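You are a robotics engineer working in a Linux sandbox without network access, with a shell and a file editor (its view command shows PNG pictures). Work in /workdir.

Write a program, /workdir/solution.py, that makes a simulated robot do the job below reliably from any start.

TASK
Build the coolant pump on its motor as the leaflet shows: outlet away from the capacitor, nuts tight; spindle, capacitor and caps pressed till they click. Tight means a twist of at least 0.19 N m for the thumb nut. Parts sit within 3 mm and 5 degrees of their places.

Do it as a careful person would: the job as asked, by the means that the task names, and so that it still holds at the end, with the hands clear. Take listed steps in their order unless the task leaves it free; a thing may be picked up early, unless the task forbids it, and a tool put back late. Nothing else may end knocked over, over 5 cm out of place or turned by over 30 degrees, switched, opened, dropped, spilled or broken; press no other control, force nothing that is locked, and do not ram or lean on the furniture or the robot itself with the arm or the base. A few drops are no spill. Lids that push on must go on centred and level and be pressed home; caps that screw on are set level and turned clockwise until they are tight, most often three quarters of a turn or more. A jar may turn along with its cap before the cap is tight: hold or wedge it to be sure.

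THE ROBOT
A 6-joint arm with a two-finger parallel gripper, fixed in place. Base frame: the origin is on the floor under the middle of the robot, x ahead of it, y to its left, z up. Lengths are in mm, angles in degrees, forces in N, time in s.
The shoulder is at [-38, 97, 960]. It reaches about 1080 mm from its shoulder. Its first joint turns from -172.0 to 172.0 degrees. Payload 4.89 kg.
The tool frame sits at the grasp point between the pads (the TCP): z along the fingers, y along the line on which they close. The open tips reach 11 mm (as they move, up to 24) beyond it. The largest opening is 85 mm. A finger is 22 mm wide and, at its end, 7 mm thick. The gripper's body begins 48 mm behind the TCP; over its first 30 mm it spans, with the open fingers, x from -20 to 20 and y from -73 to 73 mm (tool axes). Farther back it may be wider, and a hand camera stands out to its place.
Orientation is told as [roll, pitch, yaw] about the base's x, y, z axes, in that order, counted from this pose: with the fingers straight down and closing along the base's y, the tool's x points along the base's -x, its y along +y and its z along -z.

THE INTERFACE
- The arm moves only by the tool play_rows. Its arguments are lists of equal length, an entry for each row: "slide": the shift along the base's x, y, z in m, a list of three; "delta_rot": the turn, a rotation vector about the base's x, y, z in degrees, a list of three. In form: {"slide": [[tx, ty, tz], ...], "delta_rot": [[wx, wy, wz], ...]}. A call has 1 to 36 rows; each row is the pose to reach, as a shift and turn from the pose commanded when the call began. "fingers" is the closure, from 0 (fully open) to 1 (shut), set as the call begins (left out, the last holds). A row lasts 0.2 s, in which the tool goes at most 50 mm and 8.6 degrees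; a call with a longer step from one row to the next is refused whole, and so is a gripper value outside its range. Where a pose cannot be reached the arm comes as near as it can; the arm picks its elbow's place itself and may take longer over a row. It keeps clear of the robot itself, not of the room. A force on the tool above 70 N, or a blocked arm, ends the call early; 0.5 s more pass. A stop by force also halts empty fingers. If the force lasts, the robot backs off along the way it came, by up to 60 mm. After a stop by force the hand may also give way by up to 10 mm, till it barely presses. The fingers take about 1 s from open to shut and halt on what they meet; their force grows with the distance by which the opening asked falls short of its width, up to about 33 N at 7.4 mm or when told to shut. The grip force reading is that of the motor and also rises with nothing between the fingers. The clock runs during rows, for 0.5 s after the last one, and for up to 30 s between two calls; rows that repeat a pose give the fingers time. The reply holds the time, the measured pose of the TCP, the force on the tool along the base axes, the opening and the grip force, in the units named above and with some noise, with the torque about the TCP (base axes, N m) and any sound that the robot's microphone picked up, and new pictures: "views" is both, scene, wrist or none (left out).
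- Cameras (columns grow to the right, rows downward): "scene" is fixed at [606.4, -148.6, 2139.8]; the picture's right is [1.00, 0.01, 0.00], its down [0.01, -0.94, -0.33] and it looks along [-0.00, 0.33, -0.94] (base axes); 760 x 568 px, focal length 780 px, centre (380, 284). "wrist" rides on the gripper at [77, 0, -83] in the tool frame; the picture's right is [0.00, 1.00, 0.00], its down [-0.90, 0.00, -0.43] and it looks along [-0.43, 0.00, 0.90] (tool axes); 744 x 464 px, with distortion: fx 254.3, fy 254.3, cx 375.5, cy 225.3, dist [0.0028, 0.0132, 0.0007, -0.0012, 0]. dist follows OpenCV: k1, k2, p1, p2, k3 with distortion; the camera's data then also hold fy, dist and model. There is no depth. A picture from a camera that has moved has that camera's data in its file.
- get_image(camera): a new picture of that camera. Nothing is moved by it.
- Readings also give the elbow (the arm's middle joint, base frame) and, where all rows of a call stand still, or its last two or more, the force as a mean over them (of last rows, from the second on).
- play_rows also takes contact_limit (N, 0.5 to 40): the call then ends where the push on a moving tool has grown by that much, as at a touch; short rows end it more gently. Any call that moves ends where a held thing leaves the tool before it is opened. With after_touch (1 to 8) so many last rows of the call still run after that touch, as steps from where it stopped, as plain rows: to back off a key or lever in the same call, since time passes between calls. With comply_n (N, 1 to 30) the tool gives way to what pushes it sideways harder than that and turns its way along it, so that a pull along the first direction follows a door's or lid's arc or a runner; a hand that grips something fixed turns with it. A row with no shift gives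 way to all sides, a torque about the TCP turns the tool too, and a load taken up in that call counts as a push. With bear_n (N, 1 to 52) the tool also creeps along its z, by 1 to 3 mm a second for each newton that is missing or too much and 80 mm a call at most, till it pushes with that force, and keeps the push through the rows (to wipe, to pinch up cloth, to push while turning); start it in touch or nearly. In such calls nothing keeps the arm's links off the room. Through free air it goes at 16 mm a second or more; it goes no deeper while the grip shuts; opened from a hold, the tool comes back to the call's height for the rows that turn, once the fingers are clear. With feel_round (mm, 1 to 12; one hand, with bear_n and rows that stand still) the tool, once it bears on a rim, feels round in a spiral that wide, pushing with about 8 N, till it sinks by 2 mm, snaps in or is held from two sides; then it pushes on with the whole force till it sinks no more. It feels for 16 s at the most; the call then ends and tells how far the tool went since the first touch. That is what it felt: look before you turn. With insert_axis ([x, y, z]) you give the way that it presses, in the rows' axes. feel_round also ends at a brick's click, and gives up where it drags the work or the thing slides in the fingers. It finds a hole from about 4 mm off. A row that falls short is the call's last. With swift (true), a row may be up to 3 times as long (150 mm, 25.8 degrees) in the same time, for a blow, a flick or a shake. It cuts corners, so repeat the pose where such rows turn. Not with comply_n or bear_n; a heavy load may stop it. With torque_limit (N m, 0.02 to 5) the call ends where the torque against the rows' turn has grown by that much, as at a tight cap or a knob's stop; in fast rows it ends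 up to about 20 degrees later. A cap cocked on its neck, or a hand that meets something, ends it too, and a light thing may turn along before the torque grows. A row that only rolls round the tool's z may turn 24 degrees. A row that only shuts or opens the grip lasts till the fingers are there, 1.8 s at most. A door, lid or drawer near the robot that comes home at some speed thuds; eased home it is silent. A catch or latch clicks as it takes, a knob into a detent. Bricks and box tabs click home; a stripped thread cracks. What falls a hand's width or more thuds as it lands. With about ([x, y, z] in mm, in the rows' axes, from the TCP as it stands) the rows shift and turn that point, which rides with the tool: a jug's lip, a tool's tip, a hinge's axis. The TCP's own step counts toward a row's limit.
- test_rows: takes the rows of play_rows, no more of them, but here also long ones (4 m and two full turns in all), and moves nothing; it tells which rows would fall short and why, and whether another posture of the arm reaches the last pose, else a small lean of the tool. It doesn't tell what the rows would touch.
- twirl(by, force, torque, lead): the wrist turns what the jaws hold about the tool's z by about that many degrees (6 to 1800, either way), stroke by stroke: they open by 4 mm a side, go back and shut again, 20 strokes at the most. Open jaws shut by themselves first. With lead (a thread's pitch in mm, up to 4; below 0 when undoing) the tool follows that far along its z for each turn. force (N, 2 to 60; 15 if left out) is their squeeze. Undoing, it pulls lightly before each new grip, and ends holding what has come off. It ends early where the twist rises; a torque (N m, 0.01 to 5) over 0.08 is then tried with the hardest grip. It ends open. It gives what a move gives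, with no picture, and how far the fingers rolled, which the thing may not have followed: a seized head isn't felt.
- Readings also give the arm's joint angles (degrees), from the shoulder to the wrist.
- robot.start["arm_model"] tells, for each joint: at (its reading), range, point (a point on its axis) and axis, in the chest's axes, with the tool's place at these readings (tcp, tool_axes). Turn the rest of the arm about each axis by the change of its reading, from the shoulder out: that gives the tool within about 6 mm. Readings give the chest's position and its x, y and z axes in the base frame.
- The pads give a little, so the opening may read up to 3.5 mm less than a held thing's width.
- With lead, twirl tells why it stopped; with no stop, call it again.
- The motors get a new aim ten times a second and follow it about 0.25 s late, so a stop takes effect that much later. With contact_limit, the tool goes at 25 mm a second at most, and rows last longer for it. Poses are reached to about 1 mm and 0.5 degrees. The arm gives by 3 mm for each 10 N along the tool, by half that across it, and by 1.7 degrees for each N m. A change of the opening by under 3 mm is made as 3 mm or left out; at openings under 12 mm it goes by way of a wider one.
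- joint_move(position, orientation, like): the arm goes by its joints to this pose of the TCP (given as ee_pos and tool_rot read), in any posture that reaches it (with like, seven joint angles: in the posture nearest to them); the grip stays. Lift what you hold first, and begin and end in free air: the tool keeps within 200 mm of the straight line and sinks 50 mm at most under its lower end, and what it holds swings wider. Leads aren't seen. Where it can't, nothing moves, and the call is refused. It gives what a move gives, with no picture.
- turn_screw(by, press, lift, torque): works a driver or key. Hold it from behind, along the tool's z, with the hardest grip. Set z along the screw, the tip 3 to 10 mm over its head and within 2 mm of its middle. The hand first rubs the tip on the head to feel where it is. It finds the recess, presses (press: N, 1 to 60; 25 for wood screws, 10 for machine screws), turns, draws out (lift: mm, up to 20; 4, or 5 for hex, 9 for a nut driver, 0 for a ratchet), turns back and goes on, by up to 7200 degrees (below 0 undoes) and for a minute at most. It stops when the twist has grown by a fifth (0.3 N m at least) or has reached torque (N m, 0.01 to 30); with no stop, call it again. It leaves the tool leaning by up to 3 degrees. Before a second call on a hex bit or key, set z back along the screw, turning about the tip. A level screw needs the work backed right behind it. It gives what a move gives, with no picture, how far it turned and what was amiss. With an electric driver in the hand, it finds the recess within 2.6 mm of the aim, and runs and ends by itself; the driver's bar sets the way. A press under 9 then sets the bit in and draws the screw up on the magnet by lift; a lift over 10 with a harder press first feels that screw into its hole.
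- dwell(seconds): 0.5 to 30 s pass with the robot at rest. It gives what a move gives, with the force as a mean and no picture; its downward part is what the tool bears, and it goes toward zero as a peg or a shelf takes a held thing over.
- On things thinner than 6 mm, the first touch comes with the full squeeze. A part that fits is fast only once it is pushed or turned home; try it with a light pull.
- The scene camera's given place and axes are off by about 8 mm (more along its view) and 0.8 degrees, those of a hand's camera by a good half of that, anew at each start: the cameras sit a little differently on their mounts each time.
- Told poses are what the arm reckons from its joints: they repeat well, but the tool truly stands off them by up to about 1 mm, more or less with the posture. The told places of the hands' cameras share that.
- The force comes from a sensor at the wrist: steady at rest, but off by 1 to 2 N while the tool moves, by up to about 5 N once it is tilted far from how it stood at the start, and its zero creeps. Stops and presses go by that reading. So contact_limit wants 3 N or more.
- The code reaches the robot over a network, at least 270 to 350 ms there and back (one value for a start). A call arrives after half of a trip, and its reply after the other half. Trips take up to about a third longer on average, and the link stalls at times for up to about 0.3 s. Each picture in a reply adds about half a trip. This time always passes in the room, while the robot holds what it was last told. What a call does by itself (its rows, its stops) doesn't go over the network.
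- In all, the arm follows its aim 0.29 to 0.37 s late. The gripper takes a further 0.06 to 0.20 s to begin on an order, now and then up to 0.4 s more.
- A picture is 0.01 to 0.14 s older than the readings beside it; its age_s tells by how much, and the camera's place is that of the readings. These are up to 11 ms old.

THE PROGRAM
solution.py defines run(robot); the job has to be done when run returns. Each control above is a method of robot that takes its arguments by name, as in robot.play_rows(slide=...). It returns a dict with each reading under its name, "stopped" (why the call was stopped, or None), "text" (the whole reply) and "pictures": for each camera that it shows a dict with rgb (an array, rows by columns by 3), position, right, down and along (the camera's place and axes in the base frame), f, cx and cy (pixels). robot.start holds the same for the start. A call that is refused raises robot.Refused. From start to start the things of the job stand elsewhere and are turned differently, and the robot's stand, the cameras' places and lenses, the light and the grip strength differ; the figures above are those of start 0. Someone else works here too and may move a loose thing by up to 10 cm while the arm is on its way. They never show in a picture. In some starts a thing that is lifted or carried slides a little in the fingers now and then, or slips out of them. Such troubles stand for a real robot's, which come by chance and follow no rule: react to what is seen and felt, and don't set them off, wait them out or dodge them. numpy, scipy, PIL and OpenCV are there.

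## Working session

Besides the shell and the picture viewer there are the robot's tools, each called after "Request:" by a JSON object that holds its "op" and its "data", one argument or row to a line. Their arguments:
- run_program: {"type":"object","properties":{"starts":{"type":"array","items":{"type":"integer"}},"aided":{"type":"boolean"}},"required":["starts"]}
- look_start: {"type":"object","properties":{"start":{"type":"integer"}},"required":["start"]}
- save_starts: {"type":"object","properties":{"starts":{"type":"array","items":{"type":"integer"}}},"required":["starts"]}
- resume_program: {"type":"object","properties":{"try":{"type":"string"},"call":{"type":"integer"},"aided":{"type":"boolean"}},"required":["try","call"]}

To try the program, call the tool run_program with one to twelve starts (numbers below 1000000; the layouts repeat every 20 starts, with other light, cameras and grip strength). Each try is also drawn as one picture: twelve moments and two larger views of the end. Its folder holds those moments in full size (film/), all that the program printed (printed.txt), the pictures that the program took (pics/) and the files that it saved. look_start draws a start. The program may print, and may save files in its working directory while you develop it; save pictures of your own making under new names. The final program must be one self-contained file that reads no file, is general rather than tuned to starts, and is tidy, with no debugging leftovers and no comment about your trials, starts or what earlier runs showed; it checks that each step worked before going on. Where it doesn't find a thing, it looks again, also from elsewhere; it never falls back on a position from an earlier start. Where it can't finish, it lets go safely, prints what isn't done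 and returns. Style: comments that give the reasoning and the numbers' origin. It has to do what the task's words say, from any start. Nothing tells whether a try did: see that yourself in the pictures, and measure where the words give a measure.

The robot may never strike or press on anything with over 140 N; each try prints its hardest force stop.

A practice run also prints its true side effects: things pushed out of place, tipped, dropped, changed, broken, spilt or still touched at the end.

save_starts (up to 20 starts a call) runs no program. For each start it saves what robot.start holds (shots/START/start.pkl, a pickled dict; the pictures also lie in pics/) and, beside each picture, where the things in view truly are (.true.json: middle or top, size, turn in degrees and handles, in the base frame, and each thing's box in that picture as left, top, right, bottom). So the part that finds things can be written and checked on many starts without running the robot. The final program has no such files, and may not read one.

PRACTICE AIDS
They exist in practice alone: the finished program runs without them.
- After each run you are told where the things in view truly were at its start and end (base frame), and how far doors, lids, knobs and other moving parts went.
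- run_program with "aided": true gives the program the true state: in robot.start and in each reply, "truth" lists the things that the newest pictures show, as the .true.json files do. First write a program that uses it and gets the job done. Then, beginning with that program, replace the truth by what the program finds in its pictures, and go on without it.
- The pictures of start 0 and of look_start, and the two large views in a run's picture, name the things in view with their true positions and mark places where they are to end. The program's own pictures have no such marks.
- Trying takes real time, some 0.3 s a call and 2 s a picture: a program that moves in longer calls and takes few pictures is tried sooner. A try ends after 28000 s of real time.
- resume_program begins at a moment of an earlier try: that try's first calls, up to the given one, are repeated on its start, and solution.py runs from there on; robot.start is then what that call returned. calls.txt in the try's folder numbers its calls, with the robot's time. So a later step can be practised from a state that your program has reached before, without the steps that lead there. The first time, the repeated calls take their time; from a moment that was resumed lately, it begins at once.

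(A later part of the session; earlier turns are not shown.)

View /workdir/v/sc0.png

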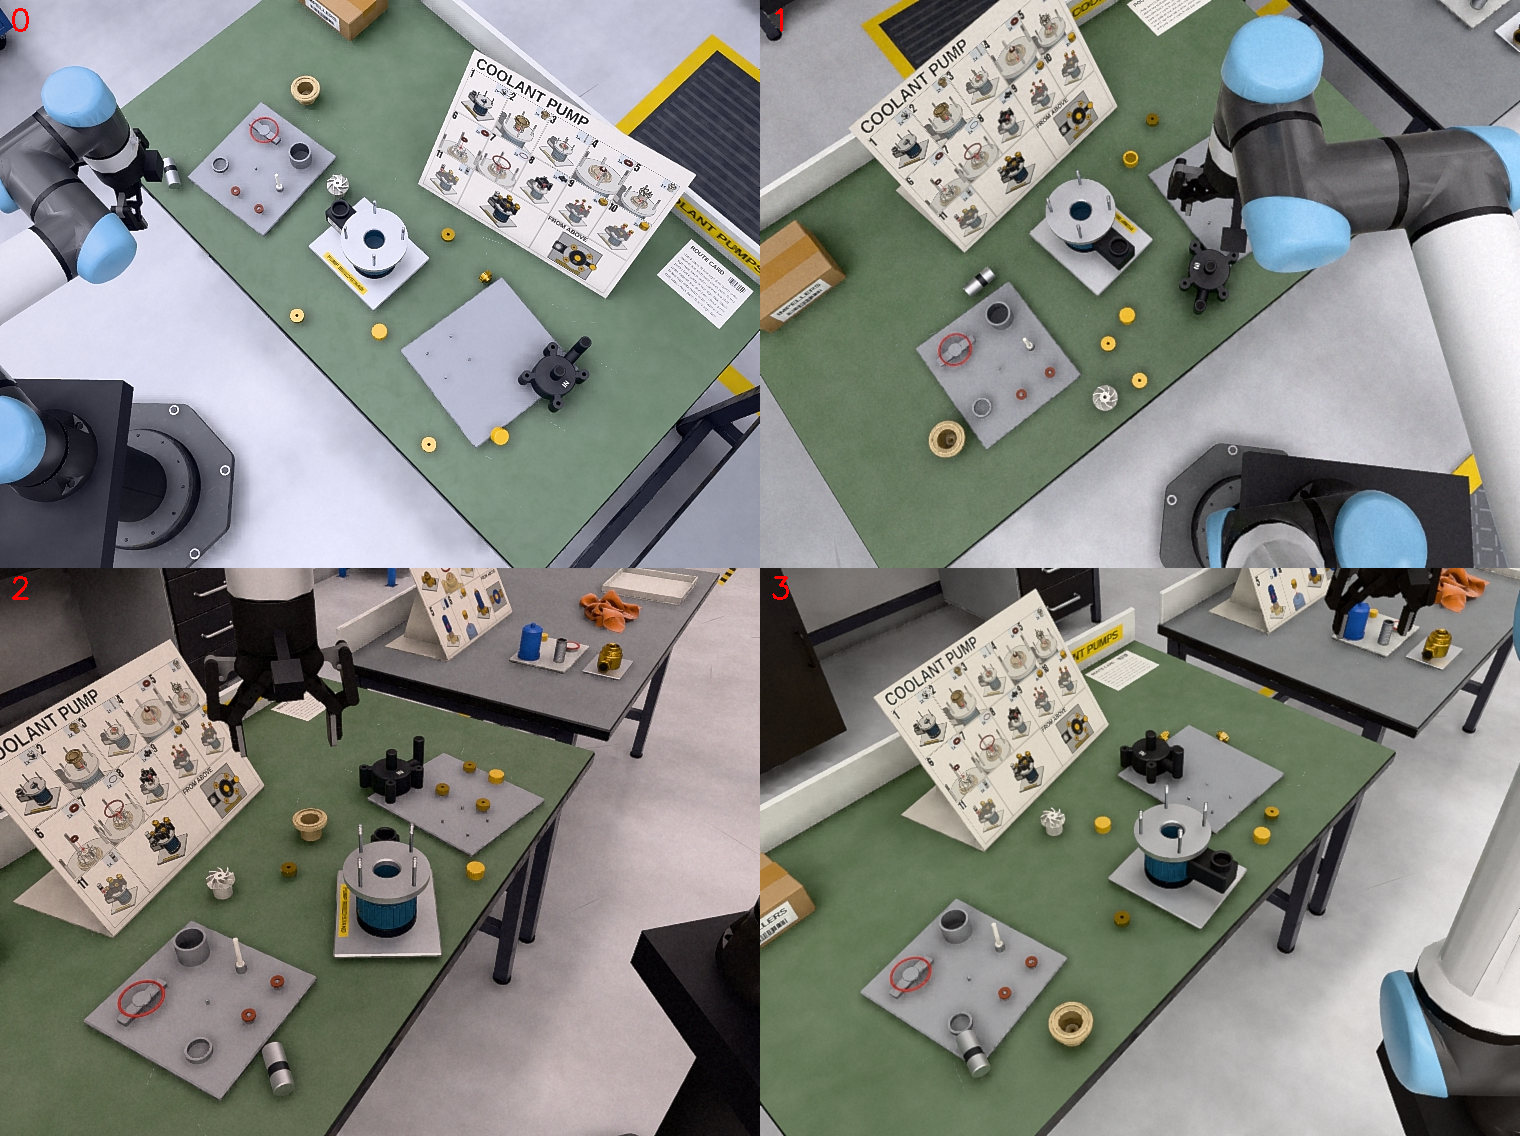

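View /workdir/v/sc1.png

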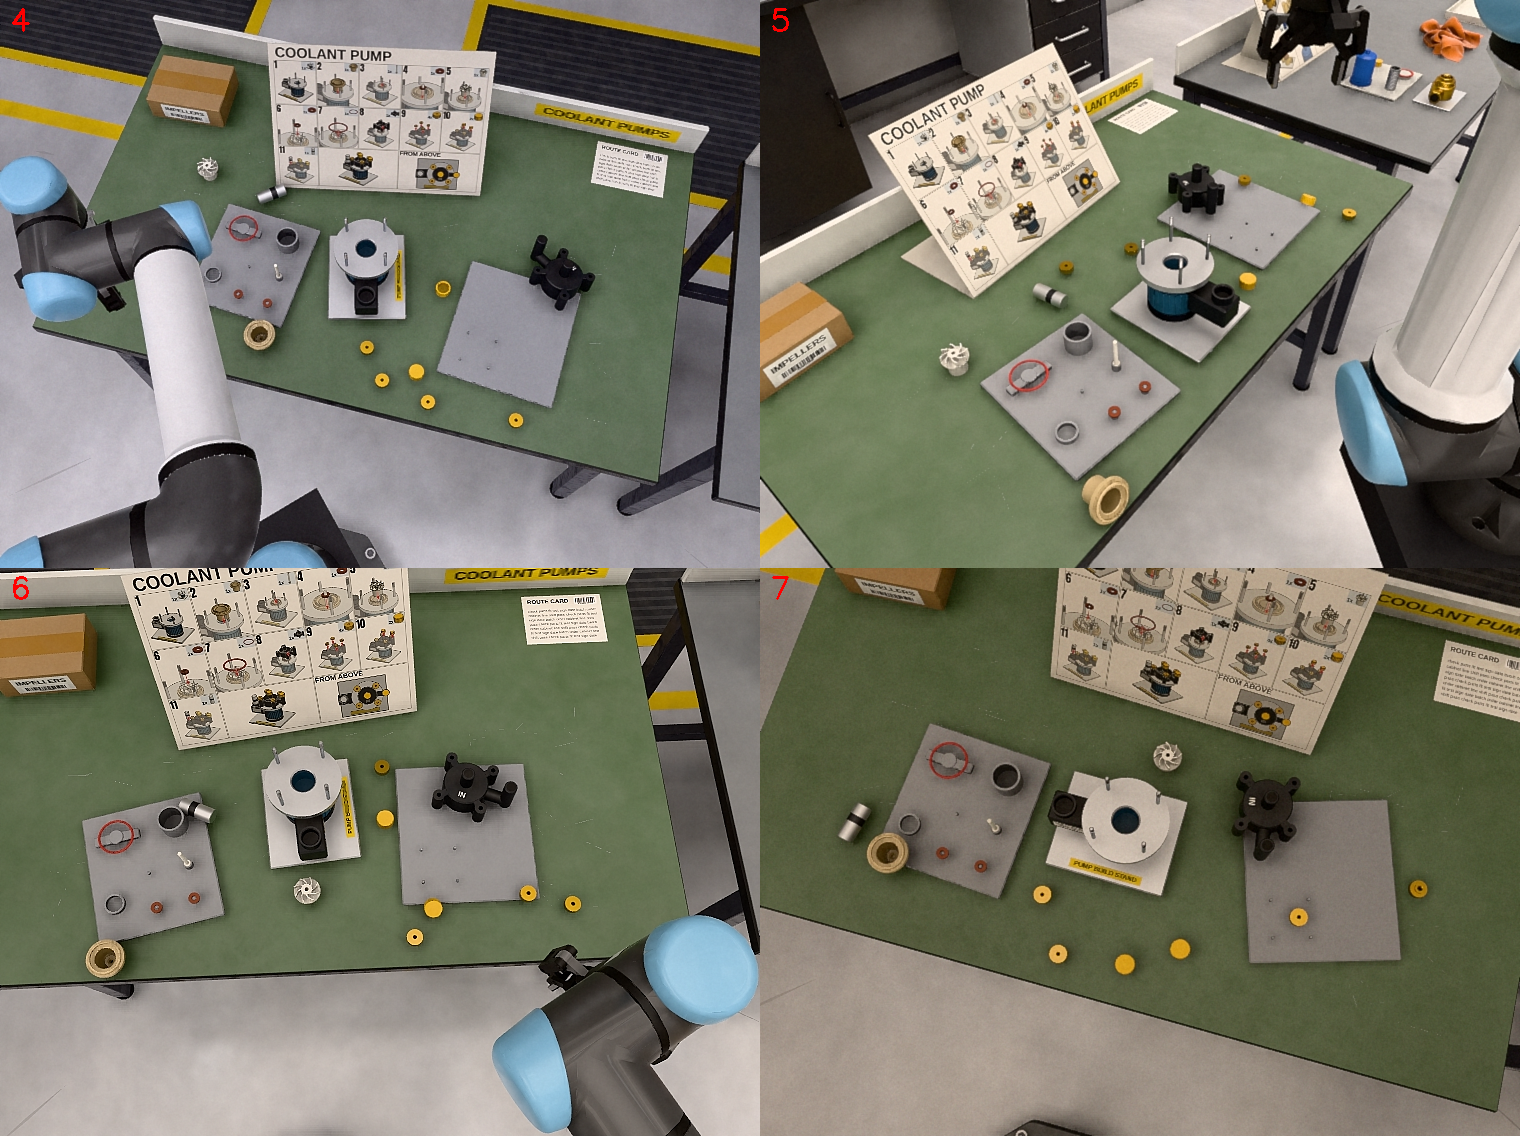

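View /workdir/v/sc2.png

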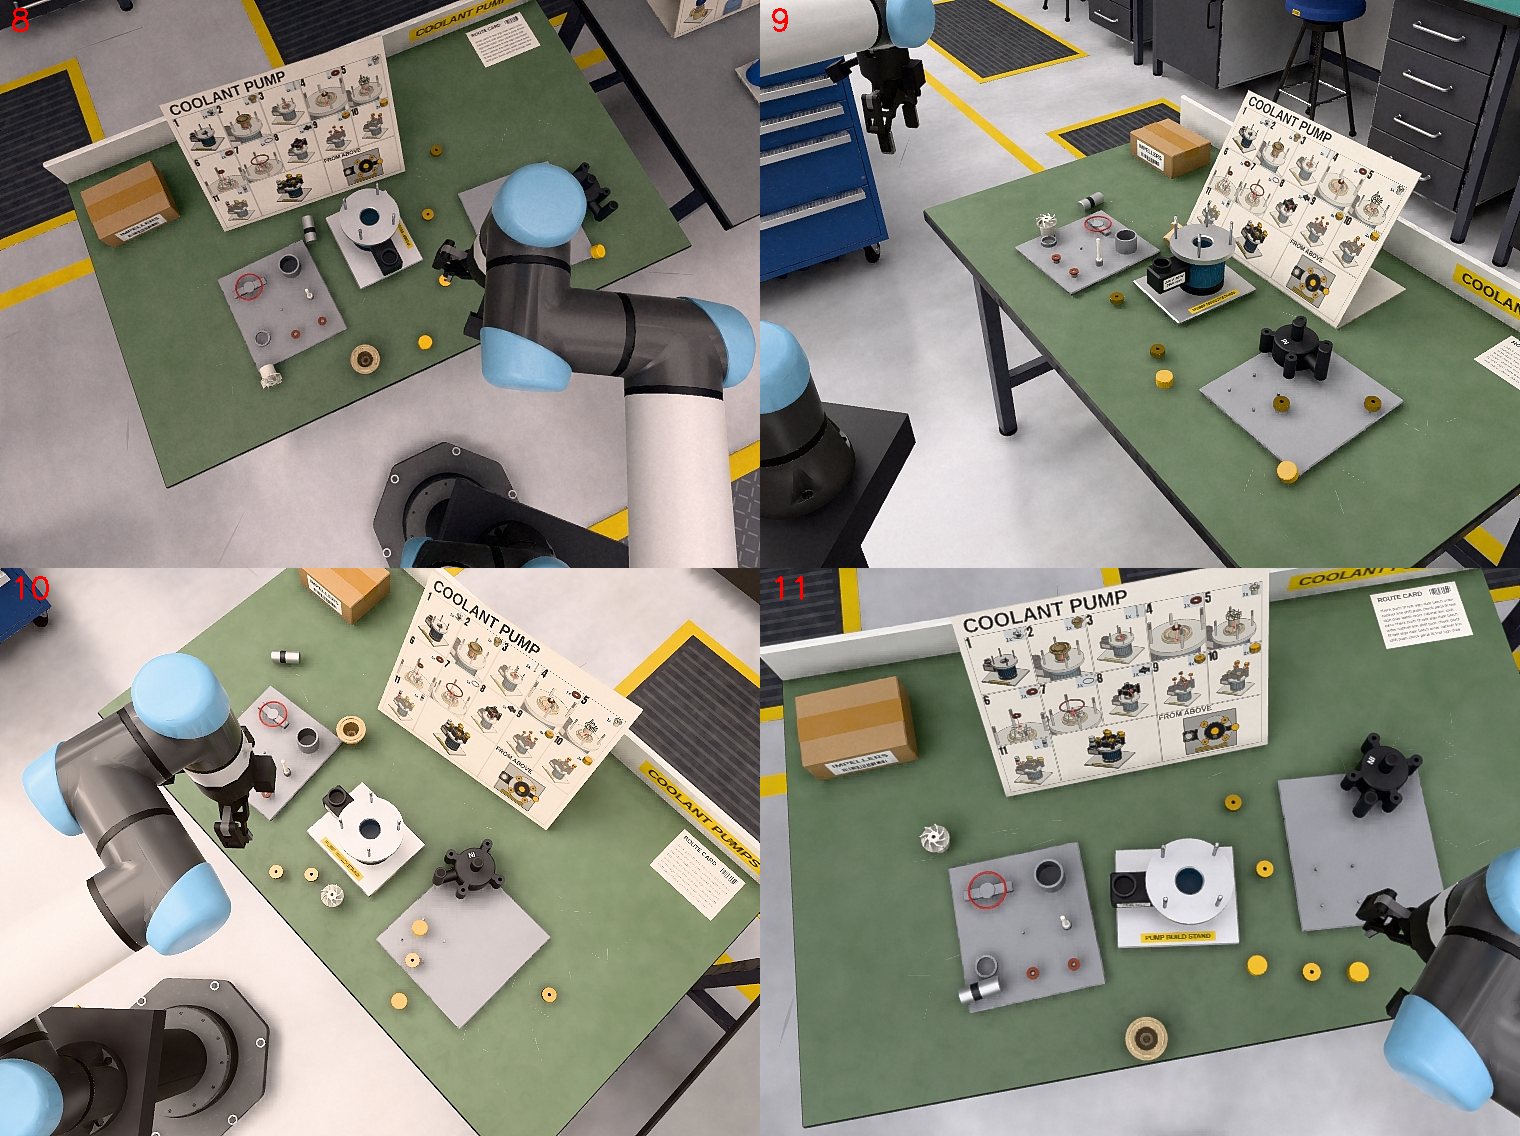

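View /workdir/v/sc3.png

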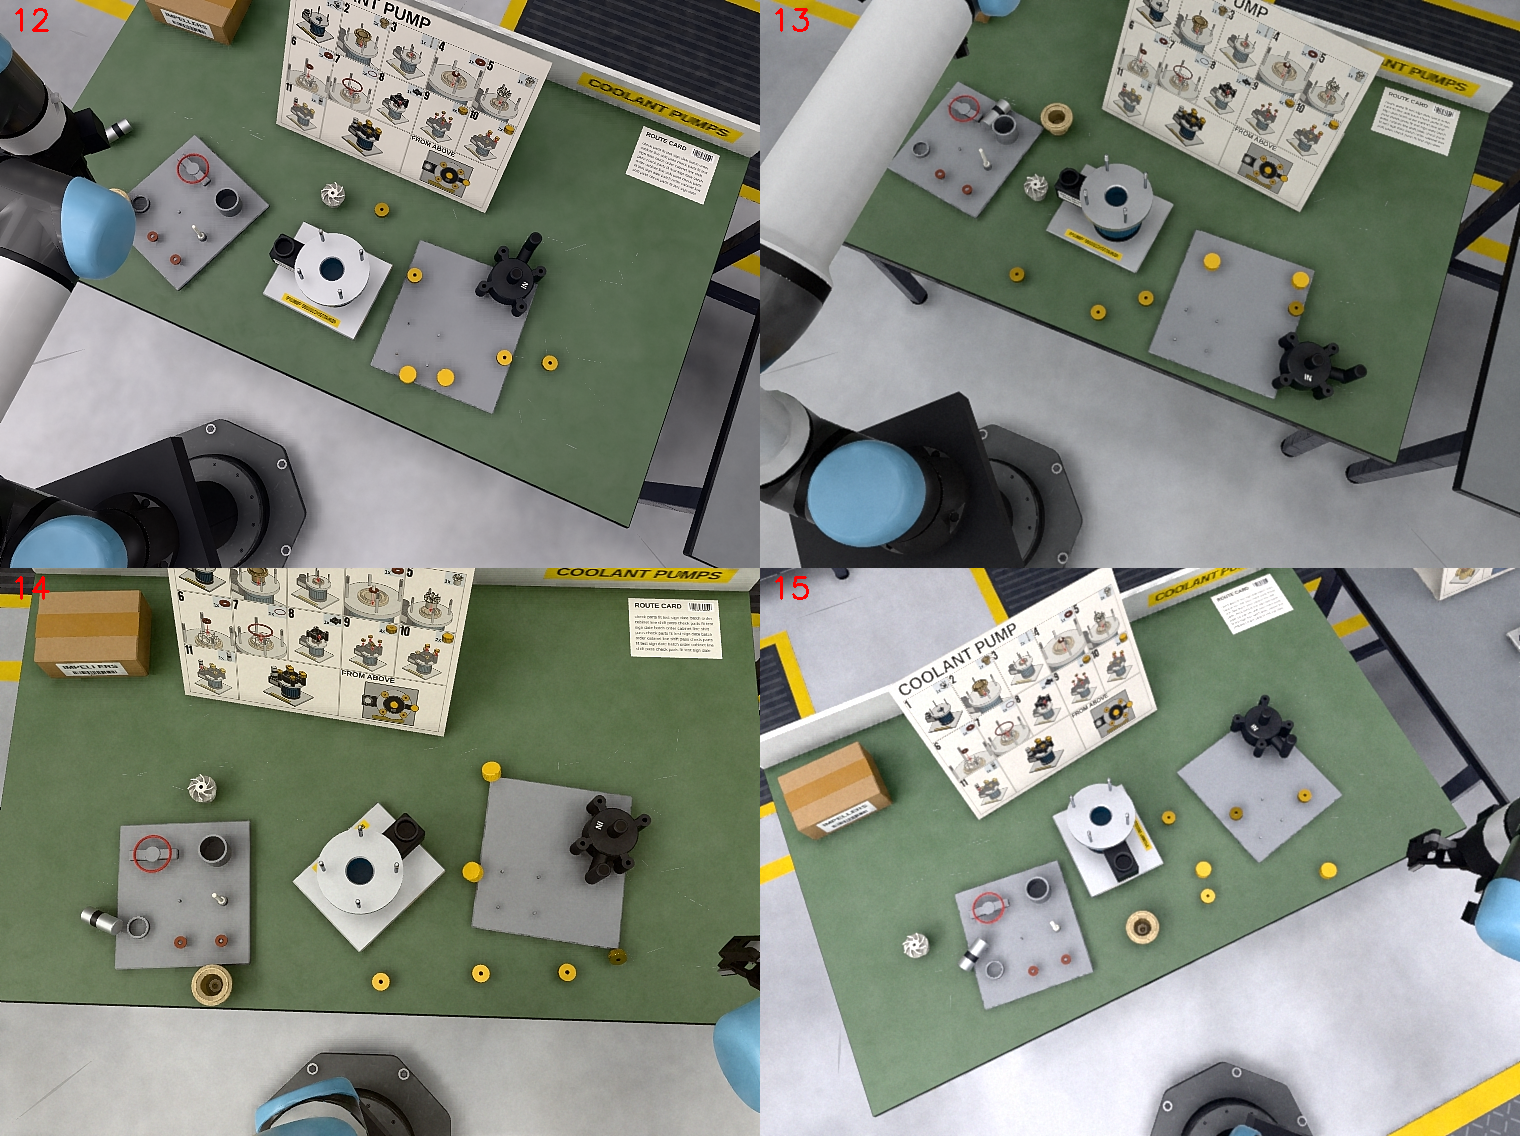

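View /workdir/v/sc4.png

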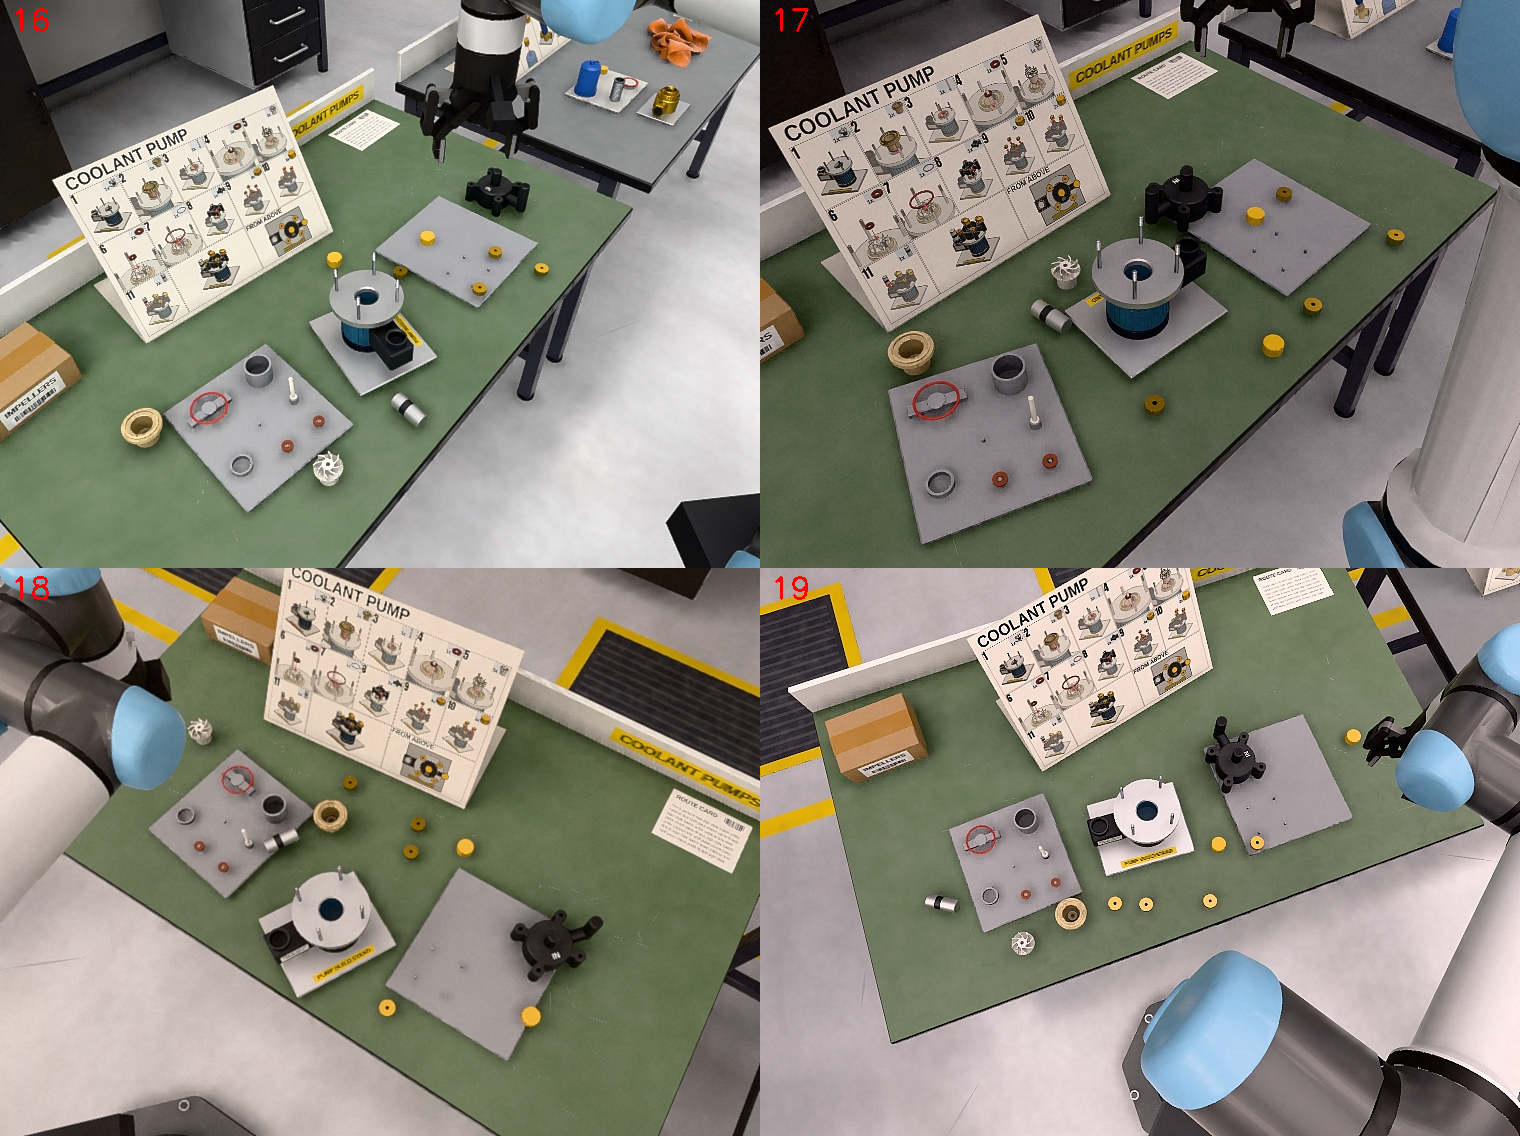

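```bash
cd /workdir; cat > t0.py <<'E'
import pickle,numpy as np
for s,pts in ((0,[(420,183),(607,297)]),):
    p=pickle.load(open(f'shots/{s}/start.pkl','rb'))['pictures']['scene']
    def ray(u,v): return p['along']+p['right']*(u-p['cx'])/p['f']+p['down']*(v-p['cy'])/p['f']
    B=[]
    for u,v in pts:
        d=ray(u,v); B.append(p['position']+d*(740-p['position'][2])/d[2])
    print(B,np.linalg.norm(B[0]-B[1]))
    e=(B[1]-B[0])/np.linalg.norm(B[0]-B[1])
    for (u,v),b in zip([(473,50),(695,175)],B):
        d=ray(u,v); t=(b-p['position'])@e/(d@e); print(p['position']+t*d)
    for u,v in [(135,178),(520,568),(760,330),(262,0)]:
        d=ray(u,v); print(p['position']+d*(740-p['position'][2])/d[2])
E
python3 t0.py; pip list 2>/dev/null | head -50; which gcc g++ cc; python3 --version
```

```text
[array([676.23393153, 563.42194386, 740.        ]), array([1029.35515925,  328.36218722,  740.        ])] 424.2024170788095
[ 754.57820517  681.1155316  1010.93969323]
[1110.94867834  450.93699137 1001.95329428]
[106.24323976 566.56688423 740.        ]
[ 842.53019003 -156.2476453   740.        ]
[1309.21894107  267.35939153  740.        ]
[ 332.2121038  1003.69463298  740.        ]
Python 3.13.15which: no gcc in (/usr/local/sbin:/usr/local/bin:/usr/sbin:/usr/bin:/sbin:/bin)
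which: no g++ in (/usr/local/sbin:/usr/local/bin:/usr/sbin:/usr/bin:/sbin:/bin)
which: no cc in (/usr/local/sbin:/usr/local/bin:/usr/sbin:/usr/bin:/sbin:/bin)
```

```bash
cd /workdir; python3 -c "
import importlib.metadata as m
print([ (d.metadata['Name'],d.version) for d in m.distributions()])"
cat > solution.py <<'E'
import numpy as np, pickle, os, sys, time
from scipy.spatial.transform import Rotation as Rot
R0=np.diag([-1.,1.,-1.])
CAM=np.array([77.,0,-83])
def rpy2R(a): return Rot.from_euler('xyz',a,degrees=True).as_matrix()@R0
def Rz(d): return Rot.from_euler('z',d,degrees=True).as_matrix()
class Arm:
    def __init__(s,robot):
        s.r=robot; s.last=robot.start; s.p=np.array(s.last['ee_pos'],float); s.R=rpy2R(s.last['tool_rot']); s.shots=[]
    def go(s,p,R=None,step=40,**kw):
        p=np.array(p,float); R=s.R if R is None else R
        w=Rot.from_matrix(R@s.R.T).as_rotvec(degrees=True); d=p-s.p
        n=int(max(1,np.ceil(np.linalg.norm(d)/step),np.ceil(np.linalg.norm(w)/8)))
        f=np.r_[np.arange(1,n+1)/n,1,1]
        s.last=s.r.play_rows(slide=[(d*k/1000).tolist() for k in f],delta_rot=[(w*k).tolist() for k in f],**kw)
        s.p,s.R=p,R
        print('go',p.round(),s.last['ee_pos'],s.last['stopped'],s.last['joint angles'])
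        return s.last
    def look(s,target,dist,az,el,name):
        # camera looks along azimuth az, elevation el below horizontal
        R=Rz(az)@Rot.from_euler('y',-(90-el-25.5),degrees=True).as_matrix()@R0
        along=R@np.array([-.43,0,.9028])
        p=np.array(target)-along*dist-R@CAM
        r=s.go(p,R,views='wrist'); s.shots.append((name,r)); return r
def run(robot):
    print(os.getcwd(),os.listdir('.'),os.path.exists('/workdir/t0.py'))
    print([a for a in dir(robot) if not a.startswith('_')])
    a=Arm(robot)
    a.go([450,450,1100])
    BL=np.array([676,563,740.]);BR=np.array([1029,328,740.]);TL=np.array([754,681,1006.])
    e=BR-BL;u=TL-BL
    for i,(x,y) in enumerate([(.5,.5),(.25,.72),(.5,.72),(.75,.72),(.75,.45),(.5,.45),(.25,.45),(.25,.25),(.5,.25),(.75,.25)]):
        a.look(BL+e*x+u*y,230 if i==0 else 150,56,35 if y>.3 else 45,f'leaf{i}')
    print(a.last['text']); print(a.last.keys())
    a.go([600,450,1100],R0)
    pickle.dump(a.shots,open('shots.pkl','wb'))
E
```

```text
[('opencv-python-headless', '4.12.0.88'), ('PyOpenGL', '3.1.10'), ('scipy', '1.16.1'), ('pillow', '12.3.0'), ('fsspec', '2024.12.0'), ('numpy', '2.3.5'), ('absl-py', '2.2.2'), ('glfw', '2.10.0'), ('mujoco', '3.10.0'), ('etils', '1.12.0'), ('typing_extensions', '4.15.0'), ('importlib_resources', '6.4.4'), ('zipp', '3.21.0')]
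```

Request:
{"op": "run_program", "data": {
  "starts": [0],
  "aided": true
}}

```text
start 0: the program ran to its end; ended at 28 s after 12 calls; force stops 0; side effects: none; picture: runs/002_start0/film.png
truly, at the start (base frame, mm): pump motor middle [582.0, 394.0, 816.0], turned -45.0 degrees; magnet can middle [450.0, 734.0, 760.0], turned -134.0 degrees; thrust washer middle [371.0, 475.0, 761.0], turned -38.0 degrees; magnet impeller middle [521.0, 524.0, 758.0], turned -145.0 degrees; thrust washer middle [323.0, 512.0, 761.0], turned -38.0 degrees; casing seal middle [371.0, 646.0, 762.0], turned -38.0 degrees; pump casing middle [927.0, 164.0, 787.0], turned 47.0 degrees; ceramic spindle middle [407.0, 522.0, 782.0], turned -38.0 degrees; thumb nut middle [804.0, 344.0, 752.0], turned -142.0 degrees; thumb nut middle [453.0, 264.0, 747.0], turned -2.0 degrees; thumb nut middle [694.0, 33.0, 747.0], turned -13.0 degrees; thumb nut middle [734.0, 430.0, 747.0], turned 30.0 degrees; port cap middle [818.0, 49.0, 754.0], turned -108.0 degrees; port cap middle [605.0, 236.0, 748.0], turned -39.0 degrees; motor capacitor middle [193.0, 552.0, 752.0], turned -81.0 degrees; parts board middle [369.0, 571.0, 761.0], turned -38.0 degrees
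truly, at the end (base frame, mm): pump motor middle [582.0, 394.0, 816.0], turned -45.0 degrees; magnet can middle [450.0, 734.0, 760.0], turned -134.0 degrees; thrust washer middle [371.0, 475.0, 761.0], turned -38.0 degrees; magnet impeller middle [521.0, 524.0, 758.0], turned -145.0 degrees; casing seal middle [371.0, 646.0, 762.0], turned -38.0 degrees; pump casing middle [927.0, 164.0, 787.0], turned 47.0 degrees; ceramic spindle middle [407.0, 522.0, 782.0], turned -38.0 degrees; thumb nut middle [804.0, 344.0, 752.0], turned -142.0 degrees; thumb nut middle [453.0, 264.0, 747.0], turned -2.0 degrees; thumb nut middle [694.0, 33.0, 747.0], turned -13.0 degrees; thumb nut middle [734.0, 430.0, 747.0], turned 30.0 degrees; port cap middle [818.0, 49.0, 754.0], turned -108.0 degrees; port cap middle [605.0, 236.0, 748.0], turned -39.0 degrees; motor capacitor middle [193.0, 552.0, 752.0], turned -81.0 degrees; parts board middle [369.0, 571.0, 761.0], turned -38.0 degrees
/workdir/runs/002_start0 ['.link', 'solution.py', 'printed.txt', 'pics'] True
['Refused', 'start']
go [ 450.  450. 1100.] [450.1, 450.4, 1099.6] None [36.1, 12.2, 0.0, 82.7, 94.9, 90.0, 36.1]
go [847. 438. 971.] [846.8, 437.7, 969.9] None [15.5, 47.8, 0.0, 57.6, 128.7, 71.2, -36.6]
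go [812. 577. 983.] [812.1, 577.2, 983.1] None [25.6, 54.8, 0.0, 43.3, 124.1, 75.4, -26.9]
go [900. 518. 983.] [899.7, 518.1, 983.1] None [19.7, 65.5, 0.0, 22.2, 112.1, 72.8, -32.5]
go [989. 459. 983.] [928.9, 497.9, 982.5] None [17.8, 75.9, 0.0, 1.1, 101.1, 72.2, -34.2]
go [967. 427. 911.] [907.0, 465.9, 911.4] None [16.2, 62.1, 0.0, 39.1, 124.8, 71.5, -35.8]
go [879. 486. 911.] [819.0, 525.1, 911.1] None [22.1, 53.7, 0.0, 56.1, 134.9, 74.0, -30.3]
go [791. 545. 911.] [731.0, 583.8, 910.7] None [28.8, 48.5, 0.0, 66.4, 141.7, 76.9, -24.1]
go [781. 529. 860.] [720.2, 567.9, 859.3] None [29.4, 51.3, 0.0, 64.3, 133.4, 81.3, -25.2]
go [869. 470. 860.] [809.1, 508.8, 859.4] None [22.8, 56.7, 0.0, 53.3, 126.7, 79.4, -31.6]
go [957. 412. 860.] [897.1, 449.8, 859.5] None [17.0, 65.7, 0.0, 35.2, 116.4, 77.8, -37.3]
t: 24.3
ee_pos: [897.1, 449.8, 859.5]
tool_rot: [0.0, -19.7, 56.0]
wrist_force: [0.9, 0.1, -0.4]
mean force: [1.24, -0.15, -0.33]
moment: [-0.02, 0.12, 0.05]
gripper_width: 85.0
finger_force: 0.1
joint angles: [17.0, 65.7, 0.0, 35.2, 116.4, 77.8, -37.3]
elbow: [428.0, 120.0, 1135.2]
joints allow a turn about the tool's z of: [210.0, -130.0]
chest position: [-0.0, 0.1, 960.0]
chest axes: [[1.0, -0.0001, 0.0], [0.0001, 1.0, 0.0], [0.0, 0.0, 1.0]]
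dict_keys(['stopped', 'text', 't', 'ee_pos', 'tool_rot', 'wrist_force', 'mean force', 'moment', 'gripper_width', 'finger_force', 'joint angles', 'elbow', "joints allow a turn about the tool's z of", 'chest position', 'chest axes', 'truth', 'pictures'])
go [ 600.  450. 1100.] [539.9, 488.4, 1099.4] None [34.2, 24.8, 0.0, 65.9, 91.0, 90.1, 34.2]
```

```bash
cd /workdir; ls runs/002_start0 runs/002_start0/pics runs/002_start0/film; cat runs/002_start0/calls.txt | cut -c1-200; python3 -c "
import cv2,numpy as np,glob
f=sorted(glob.glob('runs/002_start0/pics/*wrist.png'))
print(f)
ims=[cv2.imread(x) for x in f]
ims=ims[-10:]
cv2.imwrite('v/a.png',np.vstack([np.hstack([ims[0],ims[1]]),np.hstack([ims[2],ims[3]]),np.hstack([ims[5],ims[6]])]))
"
```

```text
runs/002_start0:
calls.txt
film
film.png
pics
printed.txt
shots.pkl
solution.py

runs/002_start0/film:
00_0s.png
01_0s.png
02_6s.png
03_6s.png
04_12s.png
05_12s.png
06_18s.png
07_18s.png
08_24s.png
09_24s.png
10_28s.png
11_28s.png

runs/002_start0/pics:
000_scene.json
000_scene.png
000_wrist.json
000_wrist.png
002_wrist.json
002_wrist.png
004_wrist.json
004_wrist.png
005_wrist.json
005_wrist.png
006_wrist.json
006_wrist.png
008_wrist.json
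008_wrist.png
009_wrist.json
009_wrist.png
010_wrist.json
010_wrist.png
012_wrist.json
012_wrist.png
013_wrist.json
013_wrist.png
014_wrist.json
014_wrist.png
1 2.4 s play_rows
2 6.0 s play_rows
3 8.2 s play_rows
4 10.3 s play_rows
5 11.8 s play_rows
6 14.0 s play_rows
7 16.1 s play_rows
8 18.2 s play_rows
9 20.1 s play_rows
10 22.2 s play_rows
11 24.3 s play_rows
12 28.0 s play_rows
['runs/002_start0/pics/000_wrist.png', 'runs/002_start0/pics/002_wrist.png', 'runs/002_start0/pics/004_wrist.png', 'runs/002_start0/pics/005_wrist.png', 'runs/002_start0/pics/006_wrist.png', 'runs/002_start0/pics/008_wrist.png', 'runs/002_start0/pics/009_wrist.png', 'runs/002_start0/pics/010_wrist.png', 'runs/002_start0/pics/012_wrist.png', 'runs/002_start0/pics/013_wrist.png', 'runs/002_start0/pics/014_wrist.png']
```

View /workdir/v/a.png

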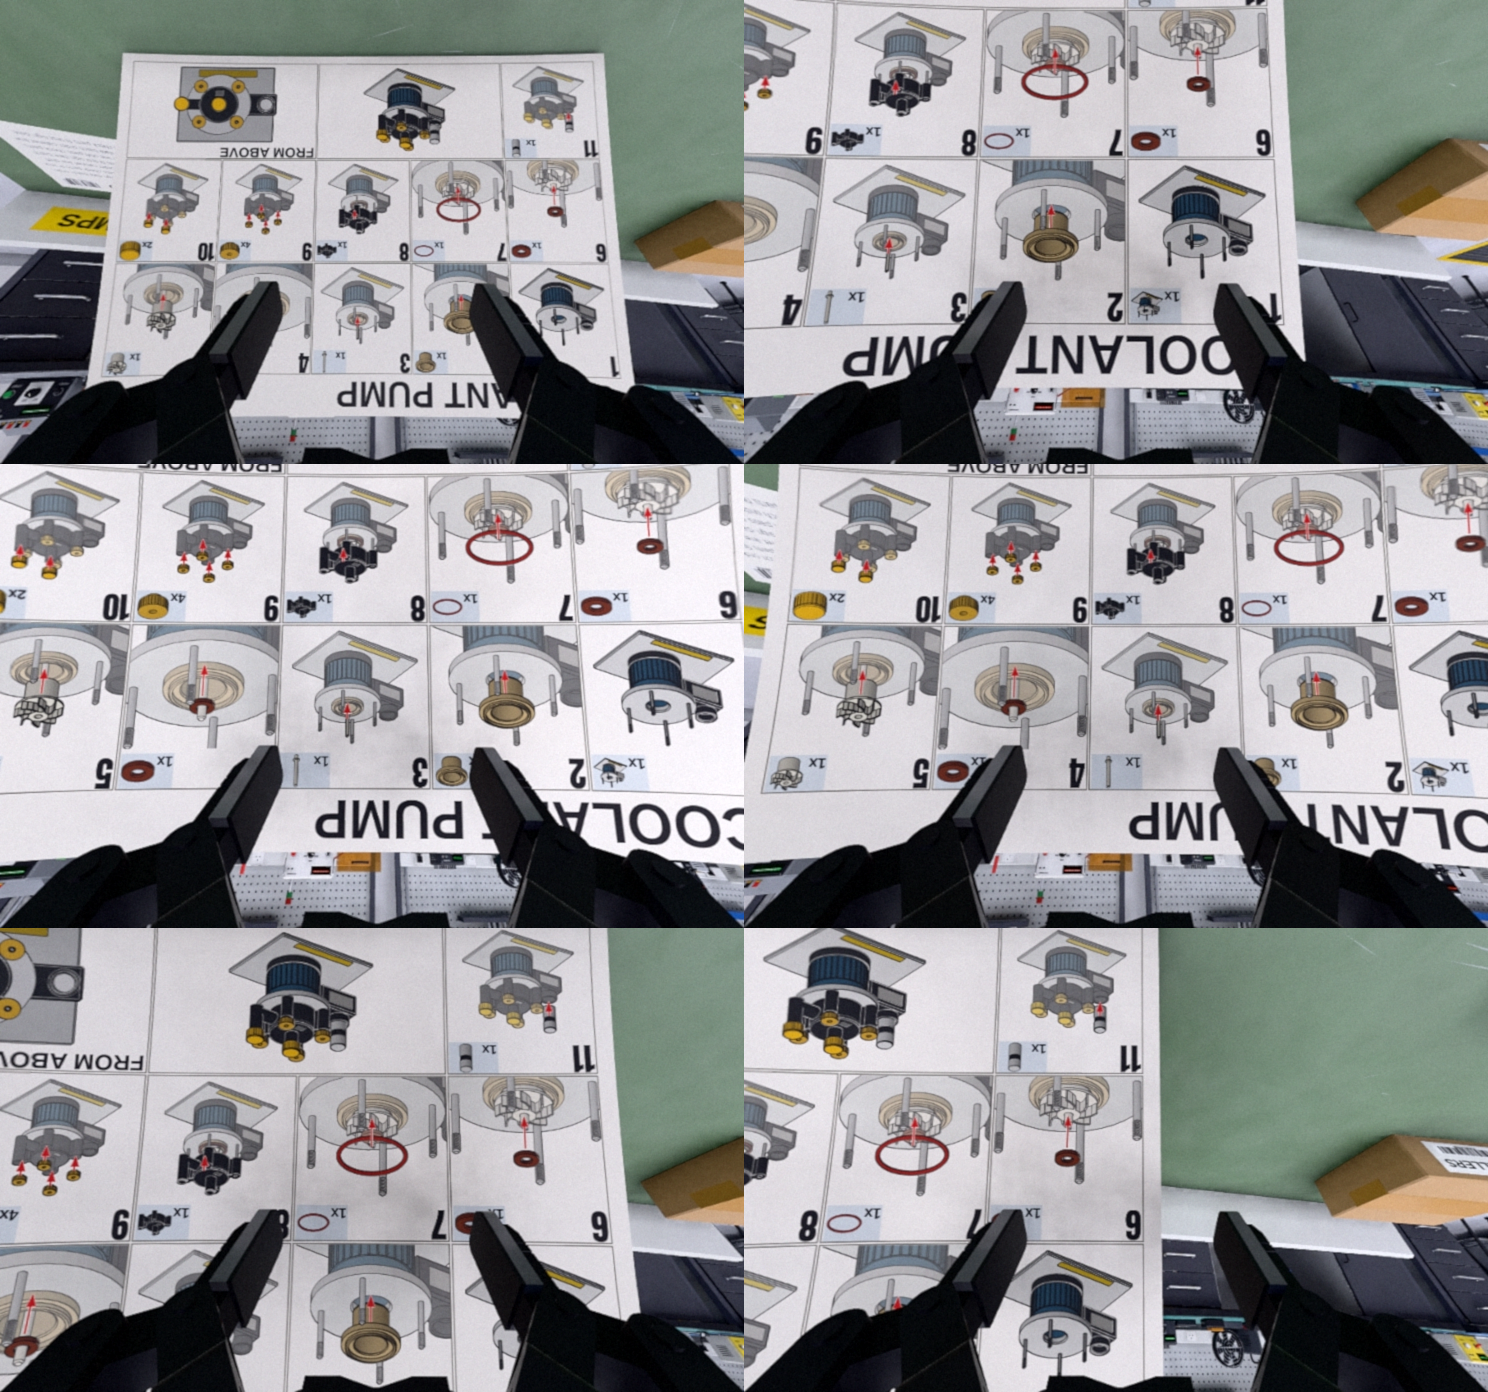

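```bash
cd /workdir; python3 -c "
import cv2,numpy as np,glob
L=lambda n:cv2.imread(f'runs/002_start0/pics/{n:03d}_wrist.png')[::-1,::-1]
a=L(5)[120:464,:]
b=L(14)[230:464,60:744]
a=cv2.resize(a,None,fx=2.2,fy=2.2,interpolation=cv2.INTER_CUBIC)
b=cv2.resize(b,(a.shape[1],int(b.shape[0]*a.shape[1]/b.shape[1])),interpolation=cv2.INTER_CUBIC)
cv2.imwrite('v/a.png',np.vstack([a,b]))
"
```

```text
(no output)
```

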